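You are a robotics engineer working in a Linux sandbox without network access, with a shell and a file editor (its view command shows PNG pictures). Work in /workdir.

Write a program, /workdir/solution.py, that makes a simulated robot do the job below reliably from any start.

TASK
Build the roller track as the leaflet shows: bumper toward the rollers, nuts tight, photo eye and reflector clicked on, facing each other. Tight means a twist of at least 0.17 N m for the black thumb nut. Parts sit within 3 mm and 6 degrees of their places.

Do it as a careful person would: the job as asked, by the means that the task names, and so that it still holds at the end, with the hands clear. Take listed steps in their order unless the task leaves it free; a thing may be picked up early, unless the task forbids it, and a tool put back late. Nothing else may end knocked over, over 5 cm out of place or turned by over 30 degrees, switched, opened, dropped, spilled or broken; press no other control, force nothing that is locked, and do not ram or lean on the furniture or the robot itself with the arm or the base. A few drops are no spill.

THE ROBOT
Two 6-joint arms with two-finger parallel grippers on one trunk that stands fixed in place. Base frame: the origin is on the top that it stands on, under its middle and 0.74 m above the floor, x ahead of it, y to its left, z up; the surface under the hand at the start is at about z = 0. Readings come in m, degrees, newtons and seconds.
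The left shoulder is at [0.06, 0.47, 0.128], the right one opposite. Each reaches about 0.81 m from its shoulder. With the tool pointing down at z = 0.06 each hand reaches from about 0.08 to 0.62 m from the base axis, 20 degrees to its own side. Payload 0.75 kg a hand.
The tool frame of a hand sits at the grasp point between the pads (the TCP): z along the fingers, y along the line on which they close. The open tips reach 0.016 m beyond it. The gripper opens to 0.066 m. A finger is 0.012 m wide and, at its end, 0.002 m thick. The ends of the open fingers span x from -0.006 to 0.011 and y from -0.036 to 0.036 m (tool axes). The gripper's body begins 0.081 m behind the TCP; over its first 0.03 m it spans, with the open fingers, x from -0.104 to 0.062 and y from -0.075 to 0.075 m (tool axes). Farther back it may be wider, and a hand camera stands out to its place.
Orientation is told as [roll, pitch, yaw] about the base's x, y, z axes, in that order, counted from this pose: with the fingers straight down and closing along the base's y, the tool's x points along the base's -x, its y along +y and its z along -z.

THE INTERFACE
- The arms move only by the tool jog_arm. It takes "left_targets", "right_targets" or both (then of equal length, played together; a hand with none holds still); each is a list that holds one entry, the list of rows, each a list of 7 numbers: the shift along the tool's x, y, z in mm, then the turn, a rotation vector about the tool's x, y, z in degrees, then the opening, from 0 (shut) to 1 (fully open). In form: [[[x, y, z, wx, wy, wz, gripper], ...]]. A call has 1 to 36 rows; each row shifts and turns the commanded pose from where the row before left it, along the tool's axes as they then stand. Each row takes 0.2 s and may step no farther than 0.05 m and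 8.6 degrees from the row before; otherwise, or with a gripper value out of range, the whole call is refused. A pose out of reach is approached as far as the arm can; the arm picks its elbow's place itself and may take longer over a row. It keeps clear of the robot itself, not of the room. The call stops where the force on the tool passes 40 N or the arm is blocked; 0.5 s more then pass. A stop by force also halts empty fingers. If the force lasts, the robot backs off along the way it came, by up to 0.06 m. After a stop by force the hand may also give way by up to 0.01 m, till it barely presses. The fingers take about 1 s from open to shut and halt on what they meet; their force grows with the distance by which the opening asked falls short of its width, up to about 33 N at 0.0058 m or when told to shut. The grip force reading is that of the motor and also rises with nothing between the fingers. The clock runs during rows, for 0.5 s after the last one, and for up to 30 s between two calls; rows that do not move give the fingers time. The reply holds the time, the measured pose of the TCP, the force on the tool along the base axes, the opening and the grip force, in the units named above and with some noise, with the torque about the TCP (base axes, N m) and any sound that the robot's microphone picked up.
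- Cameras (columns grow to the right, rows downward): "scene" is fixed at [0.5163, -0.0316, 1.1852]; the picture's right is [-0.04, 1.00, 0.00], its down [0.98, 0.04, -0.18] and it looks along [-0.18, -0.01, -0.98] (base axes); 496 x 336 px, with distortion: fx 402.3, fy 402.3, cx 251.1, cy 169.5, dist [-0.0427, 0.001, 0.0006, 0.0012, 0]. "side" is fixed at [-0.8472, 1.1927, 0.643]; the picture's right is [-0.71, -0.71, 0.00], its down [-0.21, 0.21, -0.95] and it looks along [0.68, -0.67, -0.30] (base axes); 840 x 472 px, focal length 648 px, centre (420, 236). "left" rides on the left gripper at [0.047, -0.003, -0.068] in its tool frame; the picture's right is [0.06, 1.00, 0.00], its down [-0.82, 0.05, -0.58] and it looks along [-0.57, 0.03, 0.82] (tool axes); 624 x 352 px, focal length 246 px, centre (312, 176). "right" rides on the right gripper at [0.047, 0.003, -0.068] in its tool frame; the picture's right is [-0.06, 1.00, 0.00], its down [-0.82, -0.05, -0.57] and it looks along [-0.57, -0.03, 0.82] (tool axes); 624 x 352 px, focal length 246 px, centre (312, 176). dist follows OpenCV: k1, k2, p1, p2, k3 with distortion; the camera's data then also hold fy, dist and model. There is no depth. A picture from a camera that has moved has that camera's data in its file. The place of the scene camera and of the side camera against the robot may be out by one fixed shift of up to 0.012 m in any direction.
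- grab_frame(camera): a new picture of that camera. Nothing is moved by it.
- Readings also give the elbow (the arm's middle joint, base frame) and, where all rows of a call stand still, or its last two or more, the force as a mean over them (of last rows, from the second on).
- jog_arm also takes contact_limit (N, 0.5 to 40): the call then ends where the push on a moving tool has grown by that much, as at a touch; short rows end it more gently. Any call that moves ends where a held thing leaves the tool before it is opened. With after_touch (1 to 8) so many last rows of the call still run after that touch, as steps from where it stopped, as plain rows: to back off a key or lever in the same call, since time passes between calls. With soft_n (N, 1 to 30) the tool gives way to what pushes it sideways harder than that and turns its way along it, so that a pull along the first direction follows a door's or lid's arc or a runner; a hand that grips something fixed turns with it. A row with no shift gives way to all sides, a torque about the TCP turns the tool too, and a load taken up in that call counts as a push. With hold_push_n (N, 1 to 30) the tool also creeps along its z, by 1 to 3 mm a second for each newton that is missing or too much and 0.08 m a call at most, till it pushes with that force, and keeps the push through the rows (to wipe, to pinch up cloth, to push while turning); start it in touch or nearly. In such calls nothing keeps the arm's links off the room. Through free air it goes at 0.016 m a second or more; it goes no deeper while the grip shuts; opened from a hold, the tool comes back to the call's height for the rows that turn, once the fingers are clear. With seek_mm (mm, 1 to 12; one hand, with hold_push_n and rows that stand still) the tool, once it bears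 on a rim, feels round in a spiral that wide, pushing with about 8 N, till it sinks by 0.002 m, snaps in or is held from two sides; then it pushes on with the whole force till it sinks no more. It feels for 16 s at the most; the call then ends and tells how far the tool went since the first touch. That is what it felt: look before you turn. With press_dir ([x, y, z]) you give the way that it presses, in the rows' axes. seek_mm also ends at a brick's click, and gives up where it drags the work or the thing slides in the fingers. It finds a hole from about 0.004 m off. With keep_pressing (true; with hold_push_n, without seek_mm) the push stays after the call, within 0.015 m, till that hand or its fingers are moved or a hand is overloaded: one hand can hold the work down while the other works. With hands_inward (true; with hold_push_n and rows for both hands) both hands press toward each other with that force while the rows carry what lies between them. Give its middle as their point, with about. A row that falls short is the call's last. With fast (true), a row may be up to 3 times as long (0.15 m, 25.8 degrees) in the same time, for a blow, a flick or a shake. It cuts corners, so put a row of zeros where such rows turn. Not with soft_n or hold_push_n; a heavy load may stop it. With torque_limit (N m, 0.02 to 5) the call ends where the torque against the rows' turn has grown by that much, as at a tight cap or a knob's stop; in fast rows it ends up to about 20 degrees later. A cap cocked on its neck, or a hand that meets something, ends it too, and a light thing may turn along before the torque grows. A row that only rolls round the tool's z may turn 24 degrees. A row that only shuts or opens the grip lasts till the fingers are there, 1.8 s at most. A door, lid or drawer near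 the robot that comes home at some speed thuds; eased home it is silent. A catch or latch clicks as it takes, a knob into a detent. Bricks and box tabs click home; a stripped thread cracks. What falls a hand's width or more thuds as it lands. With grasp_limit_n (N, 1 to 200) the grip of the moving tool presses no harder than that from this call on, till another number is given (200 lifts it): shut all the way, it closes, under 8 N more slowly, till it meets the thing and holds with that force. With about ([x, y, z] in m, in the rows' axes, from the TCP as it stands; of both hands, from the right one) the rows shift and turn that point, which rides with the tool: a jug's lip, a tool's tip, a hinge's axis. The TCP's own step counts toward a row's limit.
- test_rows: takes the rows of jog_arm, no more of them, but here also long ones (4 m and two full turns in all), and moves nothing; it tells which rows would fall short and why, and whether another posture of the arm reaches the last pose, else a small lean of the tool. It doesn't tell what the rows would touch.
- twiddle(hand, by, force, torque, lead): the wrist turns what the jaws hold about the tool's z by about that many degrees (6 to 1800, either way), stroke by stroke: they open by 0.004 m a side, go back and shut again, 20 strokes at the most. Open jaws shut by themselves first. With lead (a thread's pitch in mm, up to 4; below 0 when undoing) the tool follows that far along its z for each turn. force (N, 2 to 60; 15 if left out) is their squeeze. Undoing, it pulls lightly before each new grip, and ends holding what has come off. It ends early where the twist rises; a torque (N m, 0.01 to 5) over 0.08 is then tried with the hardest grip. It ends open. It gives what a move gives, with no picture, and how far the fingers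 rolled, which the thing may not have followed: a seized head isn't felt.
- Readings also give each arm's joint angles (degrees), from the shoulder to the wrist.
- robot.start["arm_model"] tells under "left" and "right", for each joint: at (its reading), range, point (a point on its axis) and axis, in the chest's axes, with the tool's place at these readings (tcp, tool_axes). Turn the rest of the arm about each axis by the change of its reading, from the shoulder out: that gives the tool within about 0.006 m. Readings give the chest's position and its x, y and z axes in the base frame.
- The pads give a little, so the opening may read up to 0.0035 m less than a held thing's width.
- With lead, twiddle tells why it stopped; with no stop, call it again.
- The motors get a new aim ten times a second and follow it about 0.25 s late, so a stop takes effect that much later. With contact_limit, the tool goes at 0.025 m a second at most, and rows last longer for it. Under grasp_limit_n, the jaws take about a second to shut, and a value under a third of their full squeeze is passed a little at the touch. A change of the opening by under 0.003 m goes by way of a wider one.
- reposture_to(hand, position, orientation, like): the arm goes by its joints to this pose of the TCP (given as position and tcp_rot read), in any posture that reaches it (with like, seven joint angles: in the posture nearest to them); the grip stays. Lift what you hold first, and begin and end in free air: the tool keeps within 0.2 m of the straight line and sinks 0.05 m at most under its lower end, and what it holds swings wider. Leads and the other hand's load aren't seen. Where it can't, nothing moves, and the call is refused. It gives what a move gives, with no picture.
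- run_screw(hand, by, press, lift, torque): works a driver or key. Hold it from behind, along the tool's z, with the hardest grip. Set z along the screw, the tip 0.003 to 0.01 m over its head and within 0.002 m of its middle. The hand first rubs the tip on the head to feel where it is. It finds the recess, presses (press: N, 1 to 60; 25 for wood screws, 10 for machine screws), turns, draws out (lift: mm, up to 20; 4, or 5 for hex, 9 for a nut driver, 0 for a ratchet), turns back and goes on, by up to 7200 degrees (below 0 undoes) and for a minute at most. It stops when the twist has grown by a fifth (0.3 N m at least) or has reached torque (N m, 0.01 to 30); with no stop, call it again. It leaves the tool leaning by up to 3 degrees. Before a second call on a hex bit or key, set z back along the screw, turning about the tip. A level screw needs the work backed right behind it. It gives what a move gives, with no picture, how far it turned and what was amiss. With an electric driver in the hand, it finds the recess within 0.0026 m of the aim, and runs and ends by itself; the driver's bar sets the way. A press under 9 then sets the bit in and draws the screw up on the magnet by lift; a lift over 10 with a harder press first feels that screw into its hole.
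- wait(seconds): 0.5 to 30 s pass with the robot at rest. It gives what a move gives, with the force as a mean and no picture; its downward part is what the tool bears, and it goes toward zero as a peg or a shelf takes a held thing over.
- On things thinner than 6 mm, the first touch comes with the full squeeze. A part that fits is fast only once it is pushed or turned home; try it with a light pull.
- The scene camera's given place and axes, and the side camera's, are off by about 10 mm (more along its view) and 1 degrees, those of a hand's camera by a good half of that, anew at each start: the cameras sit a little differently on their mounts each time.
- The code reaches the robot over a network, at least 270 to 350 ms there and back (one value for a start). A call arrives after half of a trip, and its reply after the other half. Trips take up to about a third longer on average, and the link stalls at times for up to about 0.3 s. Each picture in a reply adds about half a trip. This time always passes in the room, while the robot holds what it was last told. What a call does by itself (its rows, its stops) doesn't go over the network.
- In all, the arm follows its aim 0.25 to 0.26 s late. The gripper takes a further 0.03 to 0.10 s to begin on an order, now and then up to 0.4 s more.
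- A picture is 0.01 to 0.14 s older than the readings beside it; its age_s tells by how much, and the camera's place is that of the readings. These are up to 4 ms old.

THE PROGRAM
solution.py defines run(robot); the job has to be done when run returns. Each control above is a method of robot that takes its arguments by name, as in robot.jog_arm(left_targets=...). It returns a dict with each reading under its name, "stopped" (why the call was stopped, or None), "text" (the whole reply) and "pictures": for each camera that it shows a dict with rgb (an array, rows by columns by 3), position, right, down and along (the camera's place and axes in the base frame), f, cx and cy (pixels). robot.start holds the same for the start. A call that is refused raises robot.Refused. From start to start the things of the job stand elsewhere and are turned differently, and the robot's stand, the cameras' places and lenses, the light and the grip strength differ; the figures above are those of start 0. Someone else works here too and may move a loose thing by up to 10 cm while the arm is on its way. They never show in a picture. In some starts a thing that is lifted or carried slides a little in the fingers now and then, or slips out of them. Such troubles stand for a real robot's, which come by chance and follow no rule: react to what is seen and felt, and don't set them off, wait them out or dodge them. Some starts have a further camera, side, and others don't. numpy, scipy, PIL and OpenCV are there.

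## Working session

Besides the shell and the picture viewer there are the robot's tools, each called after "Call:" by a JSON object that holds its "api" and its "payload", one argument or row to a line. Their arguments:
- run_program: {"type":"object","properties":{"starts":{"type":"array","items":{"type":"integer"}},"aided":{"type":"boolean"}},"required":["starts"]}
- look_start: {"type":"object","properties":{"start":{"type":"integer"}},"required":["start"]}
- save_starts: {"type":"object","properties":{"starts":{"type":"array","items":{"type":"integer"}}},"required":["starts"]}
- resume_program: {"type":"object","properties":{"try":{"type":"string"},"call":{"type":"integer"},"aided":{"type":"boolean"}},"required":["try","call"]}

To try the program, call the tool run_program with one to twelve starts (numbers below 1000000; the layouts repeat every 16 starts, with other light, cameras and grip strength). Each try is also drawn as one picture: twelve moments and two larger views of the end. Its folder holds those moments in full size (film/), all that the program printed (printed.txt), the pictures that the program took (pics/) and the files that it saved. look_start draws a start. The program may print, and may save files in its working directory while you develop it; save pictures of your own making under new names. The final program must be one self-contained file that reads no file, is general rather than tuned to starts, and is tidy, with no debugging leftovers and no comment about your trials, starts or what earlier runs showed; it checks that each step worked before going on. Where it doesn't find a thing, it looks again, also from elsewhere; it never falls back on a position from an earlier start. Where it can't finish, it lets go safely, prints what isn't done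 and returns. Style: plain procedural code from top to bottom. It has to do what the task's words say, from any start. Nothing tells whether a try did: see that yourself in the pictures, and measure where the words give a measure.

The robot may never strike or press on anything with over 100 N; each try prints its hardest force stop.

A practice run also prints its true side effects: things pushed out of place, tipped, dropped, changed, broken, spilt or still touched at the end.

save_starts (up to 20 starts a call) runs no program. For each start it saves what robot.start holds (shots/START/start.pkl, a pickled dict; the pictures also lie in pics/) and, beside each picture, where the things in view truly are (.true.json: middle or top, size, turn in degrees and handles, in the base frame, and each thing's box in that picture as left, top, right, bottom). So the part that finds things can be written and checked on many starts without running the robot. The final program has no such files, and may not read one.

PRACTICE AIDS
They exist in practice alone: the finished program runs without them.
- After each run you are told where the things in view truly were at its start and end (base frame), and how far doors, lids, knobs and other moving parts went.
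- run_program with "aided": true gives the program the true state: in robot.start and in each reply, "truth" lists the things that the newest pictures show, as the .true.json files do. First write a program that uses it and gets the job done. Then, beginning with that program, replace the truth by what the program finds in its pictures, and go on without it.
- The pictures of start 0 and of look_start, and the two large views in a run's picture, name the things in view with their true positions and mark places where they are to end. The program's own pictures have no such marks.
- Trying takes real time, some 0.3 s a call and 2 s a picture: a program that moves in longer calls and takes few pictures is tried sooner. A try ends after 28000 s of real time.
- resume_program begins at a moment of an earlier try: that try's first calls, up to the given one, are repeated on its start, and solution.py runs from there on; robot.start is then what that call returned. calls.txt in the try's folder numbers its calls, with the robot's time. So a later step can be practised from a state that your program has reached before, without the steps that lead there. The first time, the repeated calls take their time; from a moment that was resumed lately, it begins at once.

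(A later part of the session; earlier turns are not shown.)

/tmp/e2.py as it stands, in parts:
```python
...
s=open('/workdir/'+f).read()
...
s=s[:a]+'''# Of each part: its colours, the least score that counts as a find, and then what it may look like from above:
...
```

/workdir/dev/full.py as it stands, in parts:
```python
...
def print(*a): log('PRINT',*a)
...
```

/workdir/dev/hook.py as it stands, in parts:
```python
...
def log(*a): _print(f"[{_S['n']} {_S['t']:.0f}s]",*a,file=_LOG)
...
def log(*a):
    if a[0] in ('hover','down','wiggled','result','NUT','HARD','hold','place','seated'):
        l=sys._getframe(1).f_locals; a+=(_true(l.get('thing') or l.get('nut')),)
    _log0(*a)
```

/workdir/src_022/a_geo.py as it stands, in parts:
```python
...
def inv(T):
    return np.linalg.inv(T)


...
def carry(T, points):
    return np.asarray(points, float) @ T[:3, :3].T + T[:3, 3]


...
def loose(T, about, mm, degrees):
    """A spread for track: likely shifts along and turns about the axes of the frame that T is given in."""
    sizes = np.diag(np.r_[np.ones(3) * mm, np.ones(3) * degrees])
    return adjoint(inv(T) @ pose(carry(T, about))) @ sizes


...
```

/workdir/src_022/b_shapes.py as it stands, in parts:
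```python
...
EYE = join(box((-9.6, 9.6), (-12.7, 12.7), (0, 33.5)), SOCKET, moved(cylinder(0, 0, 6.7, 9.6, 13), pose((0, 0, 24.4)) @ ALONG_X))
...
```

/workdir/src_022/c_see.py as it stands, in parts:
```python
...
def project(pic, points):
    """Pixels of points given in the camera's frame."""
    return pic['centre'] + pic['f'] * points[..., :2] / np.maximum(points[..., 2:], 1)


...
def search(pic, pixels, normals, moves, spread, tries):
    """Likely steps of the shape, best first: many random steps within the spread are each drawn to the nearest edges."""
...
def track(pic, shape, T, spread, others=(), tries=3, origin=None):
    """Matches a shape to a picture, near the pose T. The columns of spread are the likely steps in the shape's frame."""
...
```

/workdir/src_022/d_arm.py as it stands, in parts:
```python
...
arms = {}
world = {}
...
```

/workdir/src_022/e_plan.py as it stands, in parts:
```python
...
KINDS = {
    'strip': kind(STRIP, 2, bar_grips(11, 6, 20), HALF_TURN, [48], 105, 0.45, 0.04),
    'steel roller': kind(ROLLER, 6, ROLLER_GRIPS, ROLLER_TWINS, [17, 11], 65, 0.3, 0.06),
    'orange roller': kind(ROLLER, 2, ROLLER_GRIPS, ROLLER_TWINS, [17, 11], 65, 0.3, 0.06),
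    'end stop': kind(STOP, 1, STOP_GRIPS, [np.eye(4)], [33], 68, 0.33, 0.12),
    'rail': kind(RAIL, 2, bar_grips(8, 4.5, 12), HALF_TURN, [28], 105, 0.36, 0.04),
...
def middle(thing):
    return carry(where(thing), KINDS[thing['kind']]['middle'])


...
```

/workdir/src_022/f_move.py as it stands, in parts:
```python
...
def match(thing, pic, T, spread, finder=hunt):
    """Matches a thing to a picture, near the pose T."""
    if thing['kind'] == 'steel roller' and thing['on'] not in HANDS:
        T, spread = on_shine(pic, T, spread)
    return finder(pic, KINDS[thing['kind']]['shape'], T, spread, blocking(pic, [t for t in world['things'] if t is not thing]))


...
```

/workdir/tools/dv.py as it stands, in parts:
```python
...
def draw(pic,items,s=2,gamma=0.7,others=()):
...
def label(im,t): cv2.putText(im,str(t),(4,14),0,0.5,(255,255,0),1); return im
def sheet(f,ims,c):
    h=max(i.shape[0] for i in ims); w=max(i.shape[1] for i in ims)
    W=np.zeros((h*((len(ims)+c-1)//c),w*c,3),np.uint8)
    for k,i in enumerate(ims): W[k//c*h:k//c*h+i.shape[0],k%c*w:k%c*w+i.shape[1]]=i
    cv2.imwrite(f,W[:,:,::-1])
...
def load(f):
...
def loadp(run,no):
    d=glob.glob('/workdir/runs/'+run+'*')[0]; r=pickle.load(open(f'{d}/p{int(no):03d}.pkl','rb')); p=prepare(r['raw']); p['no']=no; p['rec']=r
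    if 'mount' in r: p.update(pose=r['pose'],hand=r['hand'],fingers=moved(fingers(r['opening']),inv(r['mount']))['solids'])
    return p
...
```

View /workdir/v/a.png

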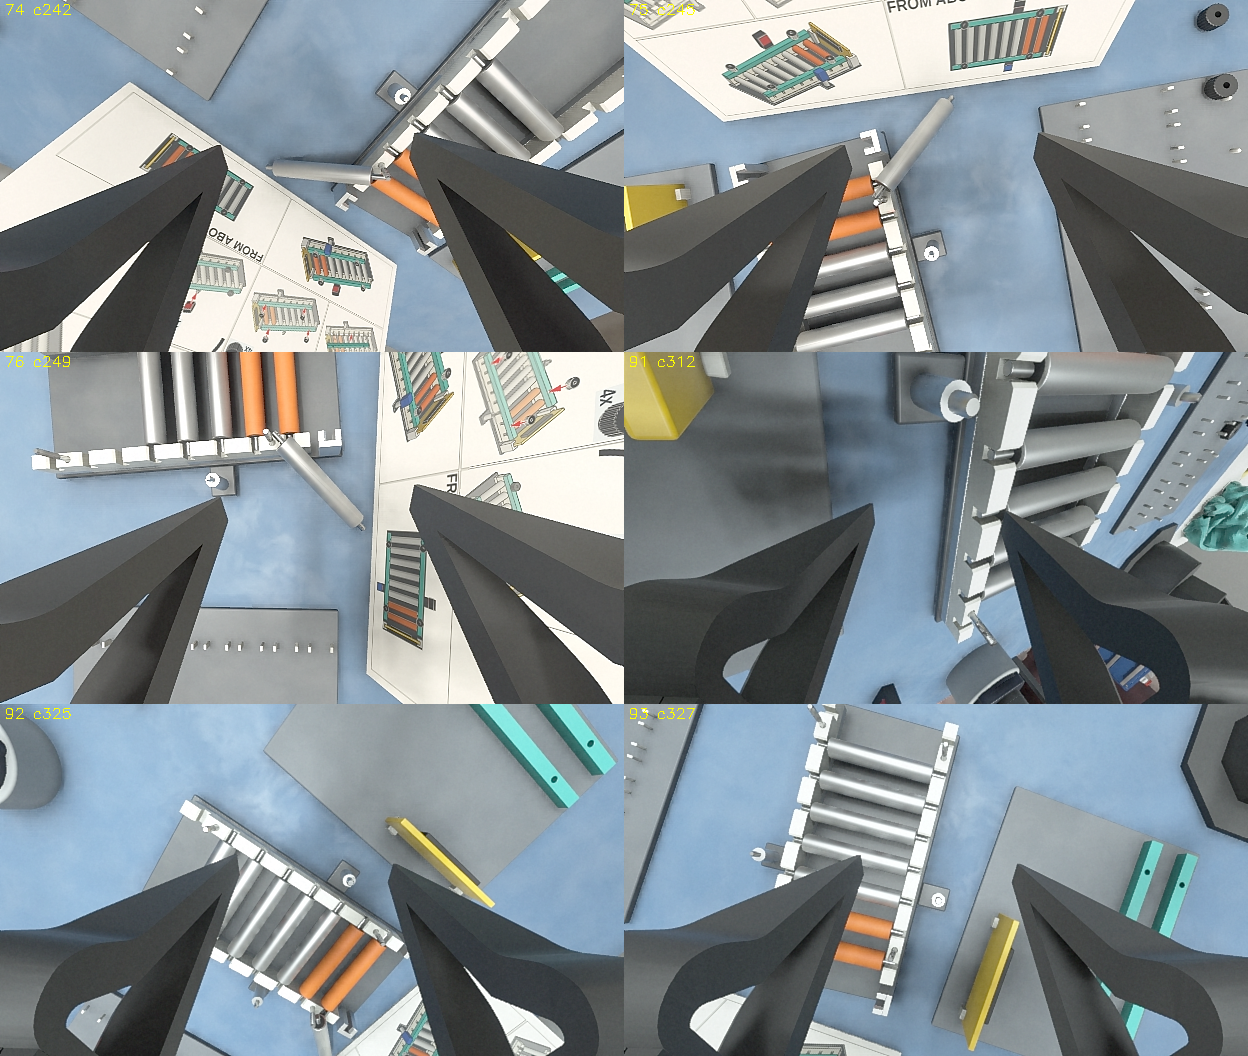

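```bash
cd /workdir && nproc; free -g | head -2; for d in runs/021_* runs/022_*; do python - $d <<'E'
import sys,re
L=open(sys.argv[1]+'/log.txt').read().split('\n'); n=0; last=None
for i,l in enumerate(L):
    m=re.match(r'\[(\d+) (\d+)s\] closed ([\d.]+)',l)
    if m and float(m[3])>5: n+=1; last=m
    if 'left the tool' in l: print(sys.argv[1][5:],'lift',n,'closed at',last[1],last[2],'|',l[:14],re.search(r'row \d+',l)[0],L[i+1][-50:])
E
done; sed -n '100,125p' runs/022_start92/log.txt | cut -c1-170;  sed -n '232,250p' runs/022_start83/log.txt | cut -c1-170
```

```text
2
               total        used        free      shared  buff/cache   available
Mem:               3           0           3           0           0           3
021_start58 lift 8 closed at 225 490 | [227 493s]   > row 1 e tool; the commanded pose is now the measured one
021_start58 lift 8 closed at 225 490 | [227 493s] PRI row 1 [238 533s]   stock end stop
021_start62 lift 4 closed at 139 303 | [142 308s]   > row 7 oller: the steel roller slipped out of the fingers
022_start83 lift 11 closed at 290 599 | [291 602s]   > row 6  end stop: the end stop slipped out of the fingers
022_start86 lift 5 closed at 158 359 | [160 366s]   > row 20 oller: the steel roller slipped out of the fingers
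022_start86 lift 9 closed at 238 528 | [240 532s]   > row 7 oller: the steel roller slipped out of the fingers
022_start86 lift 15 closed at 474 1612 | [548 1755s]    row 6 8 1755s] ROLLED 300 0.0 1.4 [  9.76 -14.14   6.11]
022_start92 lift 5 closed at 141 333 | [143 337s]   > row 10 ller: the orange roller slipped out of the fingers
[135 313s] ===== fit the orange roller cpu 36
[135 313s] PLAN orange roller right 0.22310805277043927 False False [ 296.09 -297.16   17.37] lean 0.21391481341674592 x 16.8000000000064
[138 327s] hold 0.1111111111111111 30 pegs 0 TRUE-est [-1.7 -1.3  1. ] yaw -4 tilt 4
[139 330s]   hold_at 0 [-0.2 -0.8 -0.9]
[140 331s] at grip [-0.74 -0.74  0.39  0.09 -0.09  0.11]
[141 333s] closed 18.700000000000003 20
[142 335s] place 0.13976507712117786 30 lean 0.011939498177843486 TRUE-est [-0.9 -1.8  1.5] yaw -4 tilt 4
[143 337s]   > jog_arm {} F [3.6, 3.1, -0.4] M [0.18, -0.16, -0.01] open 0.0 25.7 stopped in row 10 (right hand): the held thing left the tool; the commanded pose is now 
[143 337s] PRINT fit the orange roller: the orange roller slipped out of the fingers
[149 356s]   stock orange roller 0.48 0.12 0.07
[149 356s] PLAN orange roller right 0.3333349879897106 False False [ 296.98 -266.68   16.07] lean 0.10568316113123596 x 16.8000000000064
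[151 362s] hold 0.1111111111111111 30 pegs 0 TRUE-est [-1.3 -1.3  0.7] yaw -2 tilt 3
[153 365s]   hold_at 1 [-0.7 -1.2  0.4]
[154 367s] at grip [ 0.97  1.03 -0.05 -0.25  0.15 -0.03]
[155 368s] closed 26.5 20
[157 372s] PRINT fit the orange roller: the fingers missed the orange roller
[159 376s] PLAN orange roller right 2.403828824701364 False False [ 296.51 -266.67   17.31] lean 0.05078268168938061 x -31.1999999999936
[161 378s] hold 0.1111111111111111 30 pegs 0 TRUE-est [-1.1 -1.7  0.6] yaw -2 tilt 2
[162 380s]   hold_at 0 [ 1.5  0.3 -0. ]
[163 382s] at grip [ 0.33  0.2   0.19  0.07 -0.13  0.28]
[164 383s] closed 18.700000000000003 20
[165 385s] place 0.12080847513694735 30 lean 0.06743876938063348 TRUE-est [-1.2 -0.9  1. ] yaw -2 tilt 2
[168 397s]   p53 BED m0.68 n466 [-0.18 -0.35 -0.07 -0.02  0.03  0.  ] sd [0.4 0.2 0.4 0.4 0.2 0.1] 0.0s
[170 400s]   p54 BED m0.69 n344 [-0.02 -0.29 -0.   -0.02  0.02  0.01] sd [0.3 0.2 0.3 0.3 0.2 0.1] 0.0s
[171 402s]   hold_at 1 [-0.2 -0.2 -0.6]
[171 402s] hover ['right'] [-0.02 -0.18 19.89 -0.25 -0.18 20.36] TRUE-est [ 0.4  0.  -0.2] yaw 179 tilt 2
[282 579s] ===== fit the end stop cpu 47
[282 579s] PLAN end stop left 3.36634004421757 True False [417.25 220.08  33.73] lean 29.711871339055943 x -39.77128129209966
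[286 593s] hold 0.0 28 pegs 0 TRUE-est [0.1 0.9 0. ] yaw 0 tilt 0
[288 596s]   hold_at 1 [-0.2  0.3 -1.3]
[289 598s] at grip [-0.72 -0.33  0.07  0.14 -0.33 -0.17]
[290 599s] closed 11.2 12
[291 602s]   > jog_arm {} F [0.8, -0.2, 1.8] M [0.03, 0.15, 0.13] open 0.0 22.5 stopped in row 6 (left hand): the held thing left the tool; the commanded pose is now the 
[291 602s] PRINT fit the end stop: the end stop slipped out of the fingers
[301 630s]   stock end stop 0.62 0.14 0.12
[301 630s] PLAN end stop left 3.3733364674164603 True False [412.99 222.31  31.57] lean 30.496248212871812 x -39.77128129209966
[303 639s] hold 0.0 28 pegs 0 TRUE-est [-0.2  0.6  0.3] yaw 0 tilt 5
[304 641s]   hold_at 0 [ 0.7  0.4 -1.1]
[305 643s] at grip [ 0.03  0.44 -0.03  0.13  0.01 -0.06]
[306 644s] closed 11.2 12
[315 675s]   hold_at 0 [-0.4 -0.7 -0.7]
[316 676s] at grip [-0.6  -0.17  0.29  0.27  0.03  0.05]
[317 678s] closed 11.2 12
[321 688s] place 0.1336708722645713 28 lean 30.037949127592075 TRUE-est [0.4 0.5 1.6] yaw -90 tilt 0
[323 693s]   p95 BED m0.54 n635 [ 0.59 -0.22 -0.05  0.01 -0.02  0.12] sd [0.3 0.2 0.4 0.3 0.2 0.1] 0.0s
```

```bash
cd /workdir && sed -n '560,665p' runs/022_start82/log.txt | grep -v "BED m" | cut -c1-190; sed -n '738,761p' runs/022_start82/log.txt | grep -v "BED m"| cut -c1-190
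```

```text
[878 1795s] hold 0.0 41.4 pegs 0 
[879 1797s]   hold_at 0 [0.2 0.1 1. ]
[880 1799s] at grip [1.   0.27 0.61 0.1  0.13 0.07]
[881 1800s] closed 25.1 25.4
[882 1803s] place 1.255437053697687 41.4 lean 49.93487800997198 
[889 1825s]   hold_at 1 [ 0.5  0.1 -0.6]
[889 1825s] hover ['left'] [-0.53 -0.08 12.42 -0.53 -0.08 12.42] 
[891 1826s] down 9 [-2.83  3.58  9.34 -2.83  3.58  9.34] 
[893 1835s] wiggled 9 [-3.29  3.87  9.03 -3.29  3.87  9.03] 
[901 1848s]   hold_at 4 [-0.2  0.3 -0. ]
[901 1848s] hover ['left', 'right'] [ 0.18 -0.3  12.99  0.18 -0.3  12.99] 
[904 1849s] down 9 [-2.53  3.74  9.36 -2.53  3.74  9.36] 
[907 1858s] wiggled 9 [-3.13  3.13  9.36 -3.13  3.13  9.36] 
[911 1864s]   hold_at 1 [-0.1 -0.5  0.7]
[911 1864s] hover ['left', 'right'] [ 0.06  0.47 13.68  0.06  0.47 13.68] 
[914 1865s] down 9 [-1.66  2.71  9.36 -1.66  2.71  9.36] 
[917 1874s] wiggled 9 [-2.81  2.98  9.15 -2.81  2.98  9.15] 
[918 1877s] PRINT fit the photo eye: the photo eye does not go in
[919 1880s] PLAN photo eye left 9.046259744797096 False False [254.13 146.72 130.21] lean 49.340208347944625 x -11.249453668411354
[919 1880s] place 2.027373101392535 41.4 lean 55.47694504571343 
[927 1893s]   hold_at 3 [-0.   0.2 -0.4]
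[927 1893s] hover ['left'] [ 0.02 -0.22 12.58  0.02 -0.22 12.58] 
[929 1895s] down 9 [-1.86  3.08  9.44 -1.86  3.08  9.44] 
[931 1904s] wiggled 9 [-3.06  1.81  9.51 -3.06  1.81  9.51] 
[938 1915s]   hold_at 3 [ 0.  -0.2  0.3]
[938 1915s] hover ['left', 'right'] [-0.02  0.16 13.26 -0.02  0.16 13.26] 
[941 1917s] down 9 [-1.86  2.99  9.33 -1.86  2.99  9.33] 
[944 1926s] wiggled 9 [-3.26  3.22  9.4  -3.26  3.22  9.4 ] 
[948 1931s]   hold_at 1 [ 0.3 -0.3  0.8]
[948 1931s] hover ['left', 'right'] [-0.29  0.31 13.83 -0.29  0.31 13.83] 
[951 1932s] down 9 [-2.55  3.51  9.32 -2.55  3.51  9.32] 
[954 1942s] wiggled 9 [-3.58  3.33  9.12 -3.58  3.33  9.12] 
[955 1944s] PRINT fit the photo eye: the photo eye does not go in
[964 1976s] PRINT fit the photo eye: the photo eye has to be looked at and taken anew
[972 1998s]   stock photo eye 0.48
[978 2018s] INSPECT 0.44784125393368746 [  0.76  -2.81  31.95 179.89  -0.05   2.05] [-0.99  0.02 -0.15]
[978 2018s] PLAN photo eye left 8.871802072496756 False False [107.57 246.18   9.6 ] lean 48.92698127720774 x -11.249453668411354
[981 2033s] hold 0.1634592395064226 41.4 pegs 0 
[983 2036s]   hold_at 1 [-0.1 -1.   0.3]
[984 2038s] at grip [-0.18  0.88 -0.18  0.01 -0.06 -0.12]
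[985 2040s] closed 25.1 25.4
[986 2042s] place 1.275824198826154 41.4 lean 50.0447777372937 
[994 2065s]   hold_at 2 [ 0.4  0.2 -0.2]
[994 2065s] hover ['left'] [-0.35 -0.2  12.79 -0.35 -0.2  12.79] 
[996 2067s] down 9 [-3.06  3.53  9.28 -3.06  3.53  9.28] 
[998 2075s] wiggled 9 [-3.75  3.51  9.14 -3.75  3.51  9.14] 
[1006 2088s]   hold_at 4 [ 0.2 -0.4 -0.2]
[1006 2088s] hover ['left', 'right'] [-0.18  0.41 12.77 -0.18  0.41 12.77] 
[1009 2090s] down 9 [-2.42  2.72  9.29 -2.42  2.72  9.29] 
[1012 2099s] wiggled 9 [-4.4   4.35  9.53 -4.4   4.35  9.53] 
[1016 2104s]   hold_at 1 [-0.5 -0.2 -0.1]
[1016 2104s] hover ['left', 'right'] [ 0.46  0.17 12.92  0.46  0.17 12.92] 
[1019 2106s] down 9 [-2.46  3.18  9.32 -2.46  3.18  9.32] 
[1022 2115s] wiggled 9 [-3.32  3.4   9.45 -3.32  3.4   9.45] 
[1023 2117s] PRINT fit the photo eye: the photo eye does not go in
[1032 2150s] PRINT fit the photo eye: the photo eye has to be looked at and taken anew
[1040 2173s]   stock photo eye 0.49
[1046 2193s] INSPECT 0.4526245742375763 [   0.82   -2.32   32.27 -179.94    0.7    -2.3 ] [-0.99  0.02 -0.15]
[1155 2460s] PRINT fit the photo eye: the photo eye does not go in
[1164 2492s] PRINT fit the photo eye: the photo eye has to be looked at and taken anew
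[1172 2516s]   stock photo eye 0.48
[1178 2535s] INSPECT 0.47674681376244044 [ 1.78 -1.34 -1.09 -0.25 -5.    1.15] [-0.99 -0.01  0.16]
[1178 2535s] PLAN photo eye left 3.539128470141211 False False [108.16 241.82   9.74] lean 31.06612514377781 x -11.249453668411354
[1180 2541s] hold 0.0 41.4 pegs 0 
[1181 2544s]   hold_at 0 [-0.5  0.4  0.9]
[1182 2545s] at grip [-0.83 -0.05  1.2  -0.01 -0.09 -0.13]
[1183 2547s] closed 25.0 25.4
[1184 2549s] place 1.3071973118872906 41.4 lean 49.996985177502566 
[1190 2562s]   hold_at 2 [ 0.4 -0.2 -0.3]
[1190 2562s] hover ['left'] [-0.39  0.24 12.73 -0.39  0.24 12.73] 
[1192 2564s] down 9 [-0.08  0.13  1.61 -0.08  0.13  1.61] 
[1193 2566s]   > jog_arm {} F [-3.4, 7.9, 14.0] M [0.4, -0.1, 0.0] open 0.025 31.3 heard: snap
[1193 2566s] seated 2 [ 0.11 -0.42 -0.45  0.11 -0.42 -0.45] [-3.4  7.9 14. ] 
[1196 2569s] result [0.  0.3 0.1 0.  0.3 0.1] [ 0.04 -0.04 -0.12] 
[1196 2569s] CHECKPOINT 20
[1196 2569s] ===== take the hands away cpu 118
[1197 2576s] CHECKPOINT 21
[1197 2576s] PRINT The roller track is built.
```

```bash
cd /workdir && grep -n -E "INSPECT|stock photo|^\[87[0-9] " runs/022_start82/log.txt | cut -c1-150; python - <<'E'
import pickle,glob
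for f in sorted(glob.glob('/workdir/runs/022_start82/p*.pkl')):
    r=pickle.load(open(f,'rb'))
    if 866<=r['call']<=885 or 972<=r['call']<=982: print(r['no'],r['call'],r['hand'],end=' | ')
E
```

```text
42:[61 140s]   stock photo eye 0.48
416:[611 1247s] INSPECT 0.605319678292419 [-1.3   2.   -1.68 -0.11 -1.92 -0.06] [ 0.02 -0.    1.  ]
475:[713 1460s] INSPECT 0.46679154573281495 [-3.37  5.81  2.01 87.62 24.28 24.65] [-0.  1. -0.]
536:[848 1715s] INSPECT 0.5151813665616335 [ 0.32 -0.58  0.36 -0.45 -0.46 -0.7 ] [ 0.02 -0.    1.  ]
558:[875 1781s] INSPECT 0.4615740576576202 [  -1.1    -0.68   33.73 -178.92    0.5    -6.73] [-0.99  0.01 -0.16]
559:[875 1781s] PLAN photo eye left 8.571322026283687 False False [107.3  245.84   9.98] lean 48.98543332159559 x -11.249453668411354
560:[878 1795s] hold 0.0 41.4 pegs 0 
561:[879 1797s]   hold_at 0 [0.2 0.1 1. ]
626:[972 1998s]   stock photo eye 0.48
627:[978 2018s] INSPECT 0.44784125393368746 [  0.76  -2.81  31.95 179.89  -0.05   2.05] [-0.99  0.02 -0.15]
664:[1040 2173s]   stock photo eye 0.49
665:[1046 2193s] INSPECT 0.4526245742375763 [   0.82   -2.32   32.27 -179.94    0.7    -2.3 ] [-0.99  0.02 -0.15]
702:[1106 2344s]   stock photo eye 0.47
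703:[1112 2364s] INSPECT 0.4403056652887032 [   0.14   -2.79   32.32 -179.44   -0.79   -8.36] [-0.99  0.02 -0.15]
740:[1172 2516s]   stock photo eye 0.48
741:[1178 2535s] INSPECT 0.47674681376244044 [ 1.78 -1.34 -1.09 -0.25 -5.    1.15] [-0.99 -0.01  0.16]
187 869 left | 188 871 left | 189 873 left | 190 875 left | 191 878 left | 227 972 left | 228 974 left | 229 976 left | 230 978 left | 231 981 left | 
```

```bash
cd /workdir && cat > dev/tmp.py <<'E'
exec(open('/workdir/tools/dv.py').read())
a,w,k=pickle.load(open('/workdir/runs/022_start82/ck_19.pkl','rb')); world.update(w); arms.update(a)
eye=[t for t in w['things'] if t['kind']=='photo eye'][0]; print(eye['pose'])
ims=[]
for no in (188,189,190,191):
    p=loadp('022_start82',no); u,v=project(p,carry(inv(p['pose']),middle(eye)))
    f=track(p,EYE,eye['pose'],loose(eye['pose'],KINDS['photo eye']['middle'],3,4))
    for it in ([],[(EYE,f['pose'])]):
        z=4 if no<191 else 3; im=draw(p,it,z); x,y=int(np.clip(u*z-160,0,im.shape[1]-320)),int(np.clip(v*z-160,0,im.shape[0]-320)); ims.append(label(im[y:y+320,x:x+320].copy(),f"{no} {f['match']:.2f}"))
sheet('/workdir/v/a.png',ims[::2]+ims[1::2],4)
E
python dev/tmp.py
```

```text
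[[ -0.07  -0.38  -0.92 123.11]
 [  0.04  -0.93   0.38 238.9 ]
 [ -1.    -0.01   0.08  10.43]
 [  0.     0.     0.     1.  ]]
```

View /workdir/v/a.png

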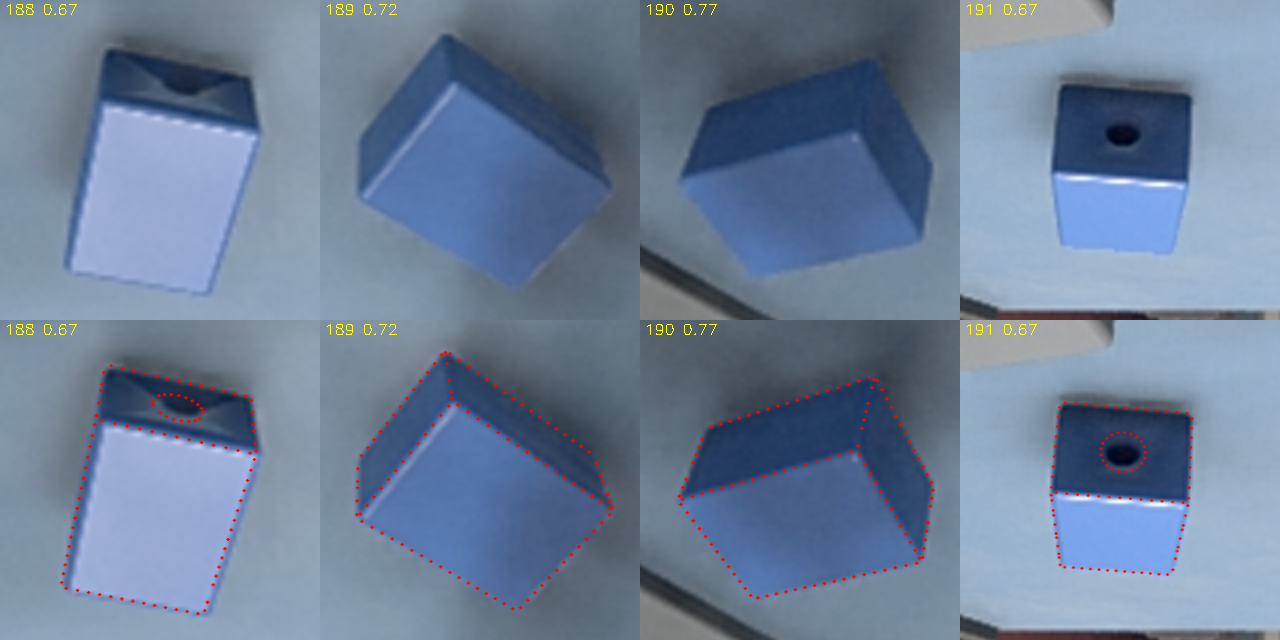

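```bash
cd /workdir && sed -n '548,630p' runs/022_start86/log.txt | grep -v "BED m" | cut -c1-190; echo; sed -n '283,300p;405,420p' runs/022_start82/log.txt | grep -v "BED m"| cut -c1-190
```

```text
[851 2343s] ROLLED 233.02259591642445 -0.08 22.8 [-1.16  2.12  1.14]
[854 2346s] NUT True 0.4 [ 0.32 -0.15  0.7 ] TRUE-est [-0.3 -0.6 -1.2] yaw -166 tilt 0
[857 2351s]   hold_at 1 [0.4 0.1 1.2]
[859 2354s] HARD 0.06 [0.   0.47] 21.4 [-2.4  1.4  5.2] [-0.55  0.46  1.98] TRUE-est [-0.  -0.7 -1.2] yaw -178 tilt 0
[861 2355s] NUT True 0.6179023923951755 [-0.16  0.24  0.54] TRUE-est [ 0.2 -0.9 -1. ] yaw -179 tilt 0
[863 2359s] CHECKPOINT 18
[863 2359s] ===== fit the photo eye cpu 1603
[869 2380s] INSPECT 0.025713374189542944 [  0.11 -16.67  16.23 -65.75  71.1   64.49] [-1.  0.  0.]
[869 2380s] PRINT fit the photo eye: the photo eye is not where it was
[877 2403s]   stock photo eye 0.40
[883 2422s] INSPECT 0.5838860134095288 [-0.76 -0.88  2.87 -0.67 -0.36 -0.07] [-0.02  0.    1.  ]
[883 2422s] PLAN photo eye left 1.1134452921027993 False False [313.23 556.84  17.69] lean 20.85996189987906 x 1.0972253333950273
[885 2430s] hold 0.0 41.4 pegs 0 
[886 2433s]   hold_at 0 [-1.1  0.1 -0.7]
[887 2434s] at grip [ 0.23 -0.96  0.99  0.11 -0.11  0.03]
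[888 2436s] closed 24.8 25.4
[889 2438s] place 0.39324535698712404 41.4 lean 20.009632546501265 
[893 2445s]   hold_at 0 [0.2 0.5 1.1]
[893 2445s] hover ['left'] [ 0.24  0.49 14.13  0.24  0.49 14.13] 
[895 2448s] down 9 [ 0.18 -0.56  0.97  0.18 -0.56  0.97] 
[896 2449s]   > jog_arm {} F [-9.0, 12.9, 4.4] M [-0.02, -0.14, 0.04] open 0.0248 27.9 heard: snap
[896 2449s] seated 2 [-0.62 -0.1  -0.31 -0.62 -0.1  -0.31] [-9.  12.9  4.4] 
[899 2453s] result [-0.18 -0.49 -0.22 -0.18 -0.49 -0.22] [-0.34  0.7   0.12] 
[899 2453s] CHECKPOINT 19
[899 2453s] ===== fit the reflector cpu 1608
[905 2464s] INSPECT 0.20757692642141803 [ 1.64  2.51 -2.88  1.13  2.94 -4.19] [ 0.99  0.01 -0.1 ]
[905 2464s] PRINT fit the reflector: the reflector is not where it was
[914 2487s]   stock reflector 0.52 0.28 0.28
[921 2515s] INSPECT 0.21241689815152162 [-22.04  10.4   29.75  70.9  -69.07  66.36] [-0.08  1.    0.  ]
[921 2515s] PRINT fit the reflector: the reflector is not where it was
[930 2541s]   stock reflector 0.32 0.28 0.28
[936 2564s] INSPECT 0.2904967095146196 [ 17.31 -10.42   0.02   0.65   1.17   4.92] [-1.    0.01  0.02]
[936 2564s] PLAN reflector left 7.90658457469968 False False [281.69 -10.67  40.87] lean 38.97967284749456 x -11.249453668411354
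[939 2580s] hold 2.126364695746627 33.2 pegs 0 
[940 2583s]   hold_at 0 [ 0.3 -0.5  0.1]
[941 2584s] at grip [-0.52 -0.13  1.09  0.13  0.13  0.13]
[942 2586s] closed 0.0 29.2
[944 2590s] PRINT fit the reflector: the fingers missed the reflector
[953 2615s] INSPECT 0.24154135305677774 [ -4.15 -22.38   9.26 -90.42   1.24   0.52] [-1.   -0.01 -0.01]
[953 2615s] PLAN reflector left 13.4370729411895 False False [287.45 -16.5   46.36] lean 40.47759637180383 x -11.249453668411354
[957 2634s] hold 5.286485764422772 33.2 pegs 0 
[961 2640s]   hold_at 3 [-0.4 -0.3  0.2]
[963 2642s] at grip [ 0.35 -1.93 -4.19  0.48 -0.26  0.48]
[964 2644s] closed 0.0 29.2
[966 2647s] PRINT fit the reflector: the reflector is not where it was
[976 2678s]   stock reflector 0.36 0.34 0.34
[984 2714s] INSPECT 0.16560841210396593 [-36.95  15.22  10.85 -10.41  89.01   6.09] [ 0.01  0.08 -1.  ]
[984 2714s] PRINT fit the reflector: the reflector is not where it was
[993 2749s]   stock reflector 0.43 0.25 0.22
[1000 2787s] INSPECT 0.21569729082530115 [  -2.74  -11.88   35.96 -136.25  116.47    1.44] [-0.14  0.99  0.02]
[1000 2787s] PRINT fit the reflector: the reflector is not where it was
[1009 2819s]   stock reflector 0.40 0.35 0.28
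[1016 2854s] INSPECT 0.2223400771534872 [-35.47  -0.12  36.34   1.08  93.99   1.93] [ 0.99 -0.01  0.11]
[1016 2854s] PRINT fit the reflector: the reflector has to be looked at and taken anew
[1025 2891s]   stock reflector 0.40 0.36 0.35
[1031 2917s] INSPECT 0.4693758484842158 [-0.6  -0.54 -0.16  0.31  0.55  0.42] [0.01 0.   1.  ]
[1031 2917s] PLAN reflector left 0.41585068593129804 False False [ 58.11 143.74  17.7 ] lean 19.64549511601142 x 7.111258106412812
[1033 2922s] hold 0.0 45.2 pegs 0 
[1034 2925s]   hold_at 0 [-1.   0.6  0.6]
[1035 2926s] at grip [-1.68  0.41  0.47 -0.19 -0.39 -0.26]
[1036 2928s] closed 29.0 29.2
[1037 2930s] place 0.059939626649995796 45.2 lean 20.114484330794184 
[1044 2943s]   hold_at 3 [-0.2 -0.5  0.2]
[1044 2943s] hover ['left'] [-0.2  -0.49 13.22 -0.2  -0.49 13.22] 
[1046 2945s] down 9 [ 0.42 -0.37  1.52  0.42 -0.37  1.52] 
[1047 2947s] seated 2 [ 0.1  -0.42 -0.66  0.1  -0.42 -0.66] [ 3.3 -5.   3.8] 
[1048 2948s]   > jog_arm {} F [2.4, -4.6, 11.5] M [0.44, 0.12, 0.06] open 0.029 28.0 heard: snap
[1048 2948s] seated 4 [-0.54  0.16 -2.56 -0.54  0.16 -2.56] [ 2.4 -4.6 11.5] 
[1051 2951s] result [-1.18  0.8  -1.03 -1.18  0.8  -1.03] [ 0.12 -0.11  0.11] 
[1051 2951s] CHECKPOINT 20
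[1051 2951s] ===== take the hands away cpu 1679
[1052 2958s] CHECKPOINT 21
[1052 2958s] PRINT The roller track is built.

[348 757s] seated 2 [-2.35 -0.58 -0.83 -2.35 -0.42 -0.42] [ 2.4 -2.5 14.6] TRUE-est [ 3.3 -0.5  0.5] yaw -180 tilt 0
[351 761s] result [ 0.32 -0.12 -0.22  0.32 -0.26  1.43] [ 0.02 -0.45 -0.04] TRUE-est [ 0.6 -0.8 -0.7] yaw -180 tilt 0
[351 761s] CHECKPOINT 14
[351 761s] ===== fit the nut cpu 56
[351 761s] PLAN nut right 0.41553361185020654 False False [ 314.67 -369.04   12.78] lean 5.802814383967739 x 5.148338852800465
[354 771s] hold 0.0 39.2 pegs 0 
[355 773s]   hold_at 0 [-0.5 -1.1  0.5]
[356 775s] at grip [-1.04  1.06  1.1  -0.21  0.07 -0.13]
[357 781s] closed 25.9 23.2
[359 784s] PRINT fit the nut: the fingers missed the nut
[361 788s] PLAN nut right 0.43609783420991566 False False [ 268.05 -462.32    5.8 ] lean 13.408493195981553 x 4.972913460407404
[363 793s] hold 0.0 39.2 pegs 0 TRUE-est [-4.3  0.3  0.6] yaw -88 tilt 0
[364 796s]   hold_at 0 [ 0.2 -0.5  0.3]
[365 797s] at grip [-0.18 -0.07  1.44  0.04 -0.02 -0.2 ]
[366 799s] closed 22.2 23.2
[367 801s] place 0.6486482333846066 39.2 lean 10.0775472645374 TRUE-est [-3.6 -0.1  0.3] yaw -88 tilt 0
[587 1190s] HARD 0.04 [0.   0.02 0.01 0.02 0.02 0.05 0.3 ] 22.599999999999998 [-0.5 -4.3 -1.6] [-0.18  0.08  0.07] 
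[589 1191s] NUT True 0 [-0.15 -0.   -0.85] 
[591 1195s] CHECKPOINT 16
[591 1195s] ===== fit the nut cpu 70
[591 1195s] PLAN nut right 2.131133287377387 False False [ 185.27 -382.11   11.51] lean 33.925189423878436 x 8.524634225233779
[598 1216s] hold 0.25444971699636043 33.2 pegs 0 TRUE-est [-2.2  1.3 -3.5] yaw -174 tilt 90
[599 1218s]   hold_at 0 [ 0.1 -0.9 -1. ]
[600 1220s] at grip [-0.6  -0.34  0.94  0.1  -0.1   0.3 ]
[601 1221s] closed 12.5 23.2
[603 1224s] PRINT fit the nut: the fingers missed the nut
[611 1247s] INSPECT 0.605319678292419 [-1.3   2.   -1.68 -0.11 -1.92 -0.06] [ 0.02 -0.    1.  ]
[611 1247s] PLAN nut right 2.5683329174943283 False False [ 308.48 -366.64   12.67] lean 39.31565389404281 x 4.921699864681819
[614 1263s] hold 0.2600560514372825 33.2 pegs 2 
[615 1266s]   hold_at 0 [-0.2 -1.  -1.5]
[617 1268s] at grip [-1.9  -0.59 -7.84 -1.13  0.36  1.01]
```

```bash
cd /workdir && cat > tools/calls.py <<'E'
import pickle,glob,sys
d=glob.glob('/workdir/runs/'+sys.argv[1]+'*')[0]; rg=[tuple(map(int,a.split('-'))) for a in sys.argv[2:]]
for f in sorted(glob.glob(d+'/p*.pkl')):
    r=pickle.load(open(f,'rb'))
    if any(a<=r['call']<=b for a,b in rg): print(r['no'],f"c{r['call']}",r['hand'][0],end=' | ')
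print()
E
python tools/calls.py 022_start82 351-366 591-625 705-725; sed -n '420,430p;474,486p' runs/022_start82/log.txt | grep -v "BED m"| cut -c1-190
```

```text
105 c351 l | 106 c354 r | 107 c363 r | 138 c594 r | 139 c596 r | 140 c598 r | 141 c607 r | 142 c609 r | 143 c611 r | 144 c614 r | 145 c621 r | 146 c623 r | 160 c709 r | 161 c711 r | 162 c713 r | 163 c715 r | 164 c723 r | 165 c725 r | 
[617 1268s] at grip [-1.9  -0.59 -7.84 -1.13  0.36  1.01]
[618 1270s] closed 22.599999999999998 23.2
[619 1272s] place 0.4601908165537198 39.2 lean 40.36088450000826 
[625 1282s]   hold_at 2 [-0.6 -0.1 -0.7]
[625 1282s] hover ['right'] [ 0.56  0.12 19.33  0.56  0.12 19.33] 
[627 1283s] down 16 [ 0.47 -1.01 14.3   0.47 -1.01 14.3 ] 
[629 1291s] wiggled 16 [-0.76 -0.43  7.07 -0.76 -0.43  7.07] 
[706 1437s] ===== fit the nut cpu 75
[713 1460s] INSPECT 0.46679154573281495 [-3.37  5.81  2.01 87.62 24.28 24.65] [-0.  1. -0.]
[713 1460s] PLAN nut right 8.860389954484704 False False [ 184.75 -395.28   10.07] lean 42.3402186874436 x 2.8124394107463018
[715 1469s] hold 2.210667165375482 27.2 pegs 0 TRUE-est [-2.7  0.4  0.2] yaw -149 tilt 90
[718 1473s]   hold_at 2 [ 0.3 -0.2 -0. ]
[719 1475s] at grip [ 0.45 -0.6  -0.16 -0.22  0.01 -0.04]
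[720 1476s] closed 22.599999999999998 23.2
[721 1478s] place 2.691388569964782 39.2 lean 49.98282617869624 TRUE-est [-2.9  0.1  1.2] yaw -148 tilt 89
[729 1494s]   hold_at 4 [-0.7 -0.1 -3. ]
[729 1494s] hover ['right'] [ 0.74  0.1  17.02  0.74  0.1  17.02] TRUE-est [2.  0.3 1.5] yaw -99 tilt 1
```

```bash
cd /workdir && cat > dev/crop.py <<'E'
exec(open('/workdir/tools/dv.py').read())
def crops(run,nos,point,size=300,mm=90,items=lambda p:[],gamma=.6):
    ims=[]
    for no in nos:
        p=loadp(run,no) if np.isscalar(no) else no; s=carry(inv(p['pose']),point); u,v=project(p,s); z=size/(mm*p['f']/s[2])
        im=draw(p,items(p),z,gamma); im=cv2.copyMakeBorder(im,size,size,size,size,0); x,y=int(np.clip(u*z+size/2,0,im.shape[1]-size)),int(np.clip(v*z+size/2,0,im.shape[0]-size))
        ims.append(label(im[y:y+size,x:x+size].copy(),p['no']))
    return ims
E
cat > dev/tmp.py <<'E'
exec(open('/workdir/dev/crop.py').read())
ims=crops('022_start82',(106,141,142,144),np.array([312,-368,12]))+crops('022_start82',(138,139,140),np.array([185,-385,11]))+crops('022_start82',(160,161,162,163),np.array([185,-393,11]))
sheet('/workdir/v/a.png',ims,4)
E
python dev/tmp.py
```

```text
(no output)
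```

View /workdir/v/a.png

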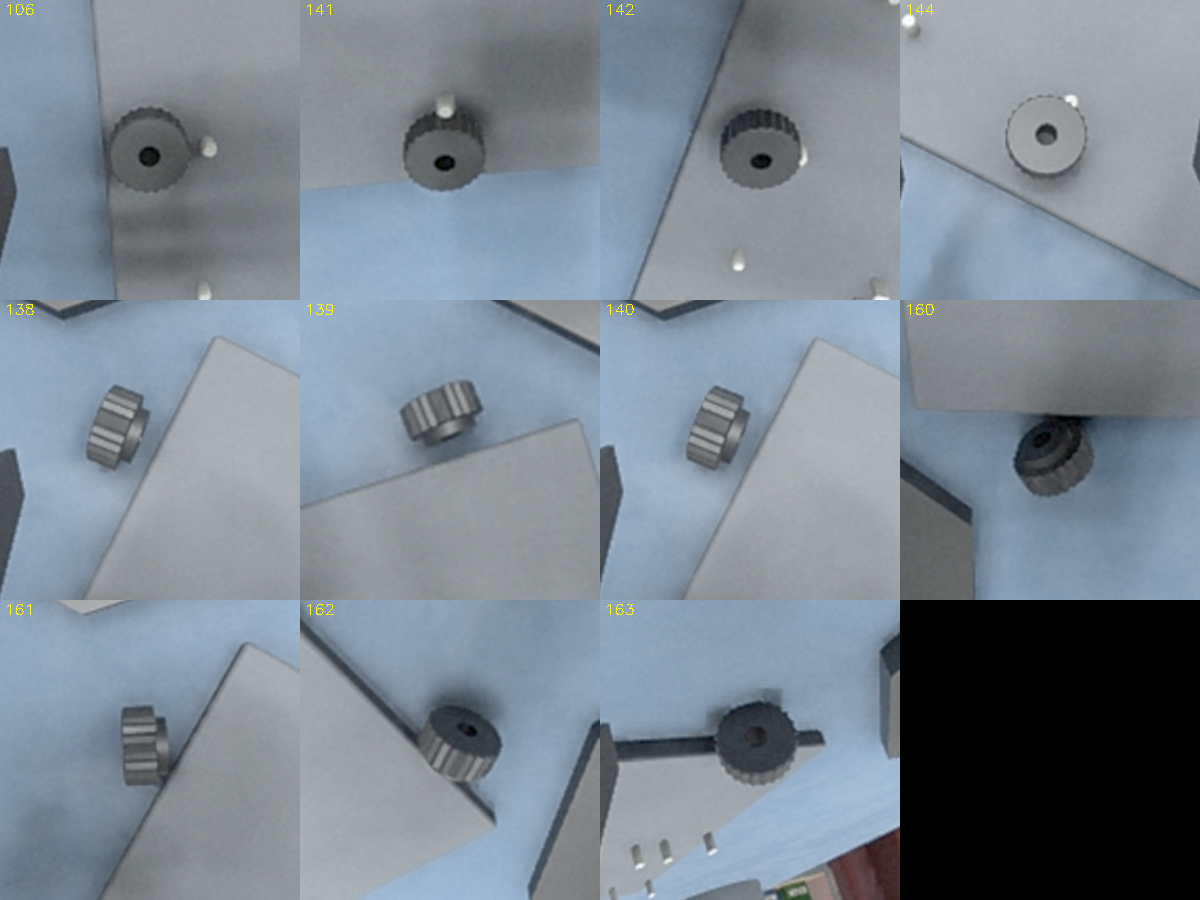

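```bash
cd /workdir && sed -n '335,392p' runs/022_start85/log.txt | cut -c1-200; echo; grep -n -B8 -A8 "ROLLED 300 0.0 1.4" runs/022_start86/log.txt | cut -c1-200
```

```text
[425 917s]   p129 BED m0.41 n1371 [ 0.01 -0.24 -0.03 -0.11  0.01  0.04] sd [0.3 0.3 0.5 0.2 0.2 0.1] 0.1s
[425 917s] NUT True 5.399999999999999 [0.16 0.09 6.55] 
[426 919s]   hold_at 1 [-0.5 -0.4 -0. ]
[428 925s] ROLLED 300 0.07 21.8 [ 1.37 -0.33  1.83]
[431 930s]   p130 BED m0.41 n1135 [ 0.14  0.38 -0.08  0.02  0.   -0.06] sd [0.3 0.3 0.8 0.1 0.4 0.2] 0.1s
[431 930s] NUT True 5.71472574331177 [-0.1   0.42  6.05] 
[433 932s]   hold_at 2 [0.2 0.4 0.1]
[435 938s] ROLLED 300 0.0 23.5 [0.05 0.01 5.46]
[438 943s]   p131 BED m0.41 n1213 [ 0.05  0.19 -0.05 -0.   -0.01 -0.02] sd [0.3 0.3 0.8 0.1 0.4 0.2] 0.0s
[438 943s] NUT True 5.214996377333601 [-0.08  0.3   5.26] 
[438 943s]   hold_at 0 [0.6 0.1 0.9]
[440 950s] ROLLED 300 0.05 21.8 [-0.87 -0.12  6.35]
[443 955s]   p132 BED m0.40 n1200 [-0.07 -0.13 -0.   -0.    0.   -0.04] sd [0.3 0.3 0.9 0.2 0.4 0.2] 0.1s
[443 955s] NUT True 4.425812607145107 [-0.27  0.26  4.43] 
[445 957s]   hold_at 2 [ 0.2 -0.   0.2]
[447 963s] ROLLED 300 0.08 22.4 [ 0.18 -0.19  5.76]
[450 968s]   p133 BED m0.41 n1248 [ 0.   -0.07 -0.02 -0.    0.    0.01] sd [0.3 0.3 0.7 0.1 0.4 0.2] 0.0s
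[450 968s] NUT True 3.591816567434821 [-0.27  0.19  3.54] 
[451 969s]   hold_at 1 [-0.4 -0.5 -0. ]
[453 976s] ROLLED 300 0.01 21.8 [ 0.46 -0.05 -1.37]
[456 981s]   p134 BED m0.41 n1106 [-0.03  0.3  -0.01  0.02  0.   -0.02] sd [0.3 0.3 0.8 0.1 0.4 0.2] 0.1s
[456 981s] NUT True 2.7035621004411348 [-0.08  0.39  2.64] 
[458 984s]   hold_at 2 [-0.4  0.2  0.4]
[460 990s] ROLLED 300 0.06 23.099999999999998 [ 0.8  -0.2   2.31]
[463 995s]   p135 BED m0.40 n1220 [ 0.22  0.03  0.01  0.   -0.01  0.01] sd [0.3 0.3 0.7 0.1 0.4 0.2] 0.1s
[463 995s] NUT True 1.8064475297074716 [-0.3  -0.16  1.67] 
[464 997s]   hold_at 1 [-0.1  0.1  0.1]
[466 1003s] ROLLED 300 0.01 23.099999999999998 [ 0.19 -0.22  2.57]
[469 1008s]   p136 BED m0.39 n1200 [-0.07 -0.19 -0.   -0.01 -0.   -0.03] sd [0.3 0.3 0.8 0.1 0.4 0.2] 0.1s
[469 1008s] NUT True 0.8342527328297985 [-0.2   0.23  1.03] 
[472 1012s]   hold_at 3 [0.4 0.6 0.9]
[474 1016s]   > jog_arm {'torque_limit': 0.12} F [-1.5, -0.9, 0.4] M [-0.25, 0.01, -0.11] open 0.0211 9.1 stopped in row 7 (right hand): the torque grew by the amount asked; the commanded pose is now 
[474 1016s] ROLLED 228.36178092029803 -0.11 21.1 [ 7.12 -3.24  0.43]
[477 1020s]   p137 BED m0.11 n1167 [-0.18  0.03  0.04 -0.    0.   -0.02] sd [0.5 0.9 2.2 0.4 1.  0.4] 0.1s
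[477 1020s] NUT False 0.4 [0.  0.  0.4] 
[480 1024s]   hold_at 1 [-0.2  0.6  1.4]
[485 1032s] HARD 0.07 [0.   0.08 0.02 0.15 0.42] 17.3 [  5.    6.  -10.8] [-5.61 -0.84  0.82] 
[487 1033s]   p138 BED m0.06 n380 [-0.92 -2.06 -0.1  -0.06  0.02 -0.12] sd [0.8 0.8 2.4 1.1 1.8 0.5] 0.1s
[487 1033s] NUT False 0.1833333333333319 [0.   0.   0.18] 
[489 1037s] CHECKPOINT 15
[489 1037s] ===== fit the nut cpu 111
[489 1037s] PLAN nut right 0.5892688974146842 False False [ 194.2  -365.64    6.47] lean 6.555383816954484 x 3.64042531466138
[491 1043s] hold 9.317128211222826e-05 39.2 pegs 28 
[493 1046s]   hold_at 1 [-0.5 -0.1 -0.8]
[494 1048s] at grip [-0.55  0.61 -0.76  0.   -0.07 -0.07]
[495 1049s] closed 21.8 23.2
[496 1051s] place 0.2016229107102935 39.2 lean 9.718596458567996 
[498 1056s]   p140 BED m0.16 n1057 [ 1.09 -3.45 -1.42 -0.29 -0.12 -0.05] sd [0.4 0.4 0.8 0.5 0.5 0.2] 0.1s
[501 1066s]   p141 BED m0.57 n960 [ 3.43 -5.15  0.14  0.05  0.01 -1.99] sd [0.3 0.3 0.5 0.3 0.3 0.1] 0.4s
[501 1066s] PRINT fit the nut: the bed had to be found anew
[501 1066s] PLAN nut right 0.2704052900991593 False False [ 240.78 -470.68  257.9 ] lean 7.564883097585024 x 3.64042531466138
[501 1066s] place 0.2899974398694682 39.2 lean 2.4542190967678037 
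[504 1078s]   p142 BED m0.42 n1324 [ 0.17 -0.03  0.45  0.02  0.01 -0.2 ] sd [0.2 0.3 0.7 0.3 0.3 0.1] 0.1s
[506 1080s]   p143 BED m0.44 n716 [ 0.03 -0.31  0.14 -0.06  0.    0.11] sd [0.2 0.2 0.5 0.3 0.3 0.1] 0.1s
[506 1080s]   hold_at 0 [-0.3  0.5  1.6]
[506 1080s] hover ['right'] [-0.51 -0.28 21.57 -0.51 -0.28 21.57] 
[508 1082s]   p144 BED m0.40 n604 [ 0.02 -0.14  0.07 -0.08  0.01  0.02] sd [0.3 0.2 0.5 0.3 0.3 0.1] 0.0s
[508 1082s] down 16 [-0.01 -0.37  8.66 -0.01 -0.37  8.66] 

366-[534 1731s]   p152 BED m0.59 n780 [-0.07 -0.27 -0.   -0.02 -0.02  0.04] sd [0.2 0.1 0.3 0.2 0.2 0.1] 0.1s
367-[534 1731s] NUT True 2.637440760245037 [-0.09 -0.02  2.43] TRUE-est [ 0.3  0.7 -0.9] yaw -34 tilt 0
368-[538 1736s]   hold_at 4 [ 0.7 -0.5  1.8]
369-[540 1741s] ROLLED 300 0.02 21.9 [-0.3   0.91  6.27]
370-[543 1746s]   p153 BED m0.58 n769 [ 0.15  0.1  -0.06 -0.02 -0.02  0.  ] sd [0.2 0.1 0.3 0.2 0.2 0.1] 0.0s
371-[543 1746s] NUT True 1.5990123297097676 [-0.02 -0.13  1.55] TRUE-est [ 0.2  0.8 -1. ] yaw 15 tilt 0
372-[546 1750s]   hold_at 3 [0.5 0.3 0.7]
373-[548 1755s]   > jog_arm {'torque_limit': 0.12} F [-6.6, -6.7, -2.3] M [0.31, -0.11, 0.0] open 0.0014 0.0 stopped in row 6 (right hand): the held thing left the tool; the commanded pose is now the 
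374:[548 1755s] ROLLED 300 0.0 1.4 [  9.76 -14.14   6.11]
375-[551 1758s]   p154 BED m0.53 n959 [0.15 0.61 0.34 0.02 0.02 0.19] sd [0.5 0.2 0.5 0.2 0.4 0.1] 0.1s
376-[551 1758s] NUT True 0.7143052536384312 [-0.09  0.1   1.13] TRUE-est [ 0.1  0.2 -0.6] yaw -25 tilt 0
377-[554 1763s]   hold_at 1 [ 0.1 -0.5  0.6]
378-[563 1778s] HARD 0.0 [ 0.    0.02 -0.02  0.03  0.06  0.07  0.08  0.07  0.06] 22.8 [ 8.2 10.6 -1.9] [-0.82  1.09 -0.56] TRUE-est [-0.   0.3 -0.6] yaw 172 tilt 0
379-[565 1779s]   p155 BED m0.46 n370 [-0.93  0.18  0.03 -0.05  0.05  0.01] sd [0.3 0.3 0.6 0.3 0.3 0.2] 0.0s
380-[565 1779s] NUT True 0.6560112627844595 [-0.27 -0.2   1.38] TRUE-est [ 0.2  0.5 -0.9] yaw 172 tilt 0
381-[568 1784s]   hold_at 1 [ 0.4 -0.3  1.1]
382-[578 1800s] HARD 0.02 [0.   0.   0.02 0.03 0.02 0.03 0.   0.09 0.12 0.14] 21.6 [17.8 20.4  1.9] [ 0.46 -0.05  0.69] TRUE-est [-0.   0.3 -1.9] yaw 27 tilt 0
```

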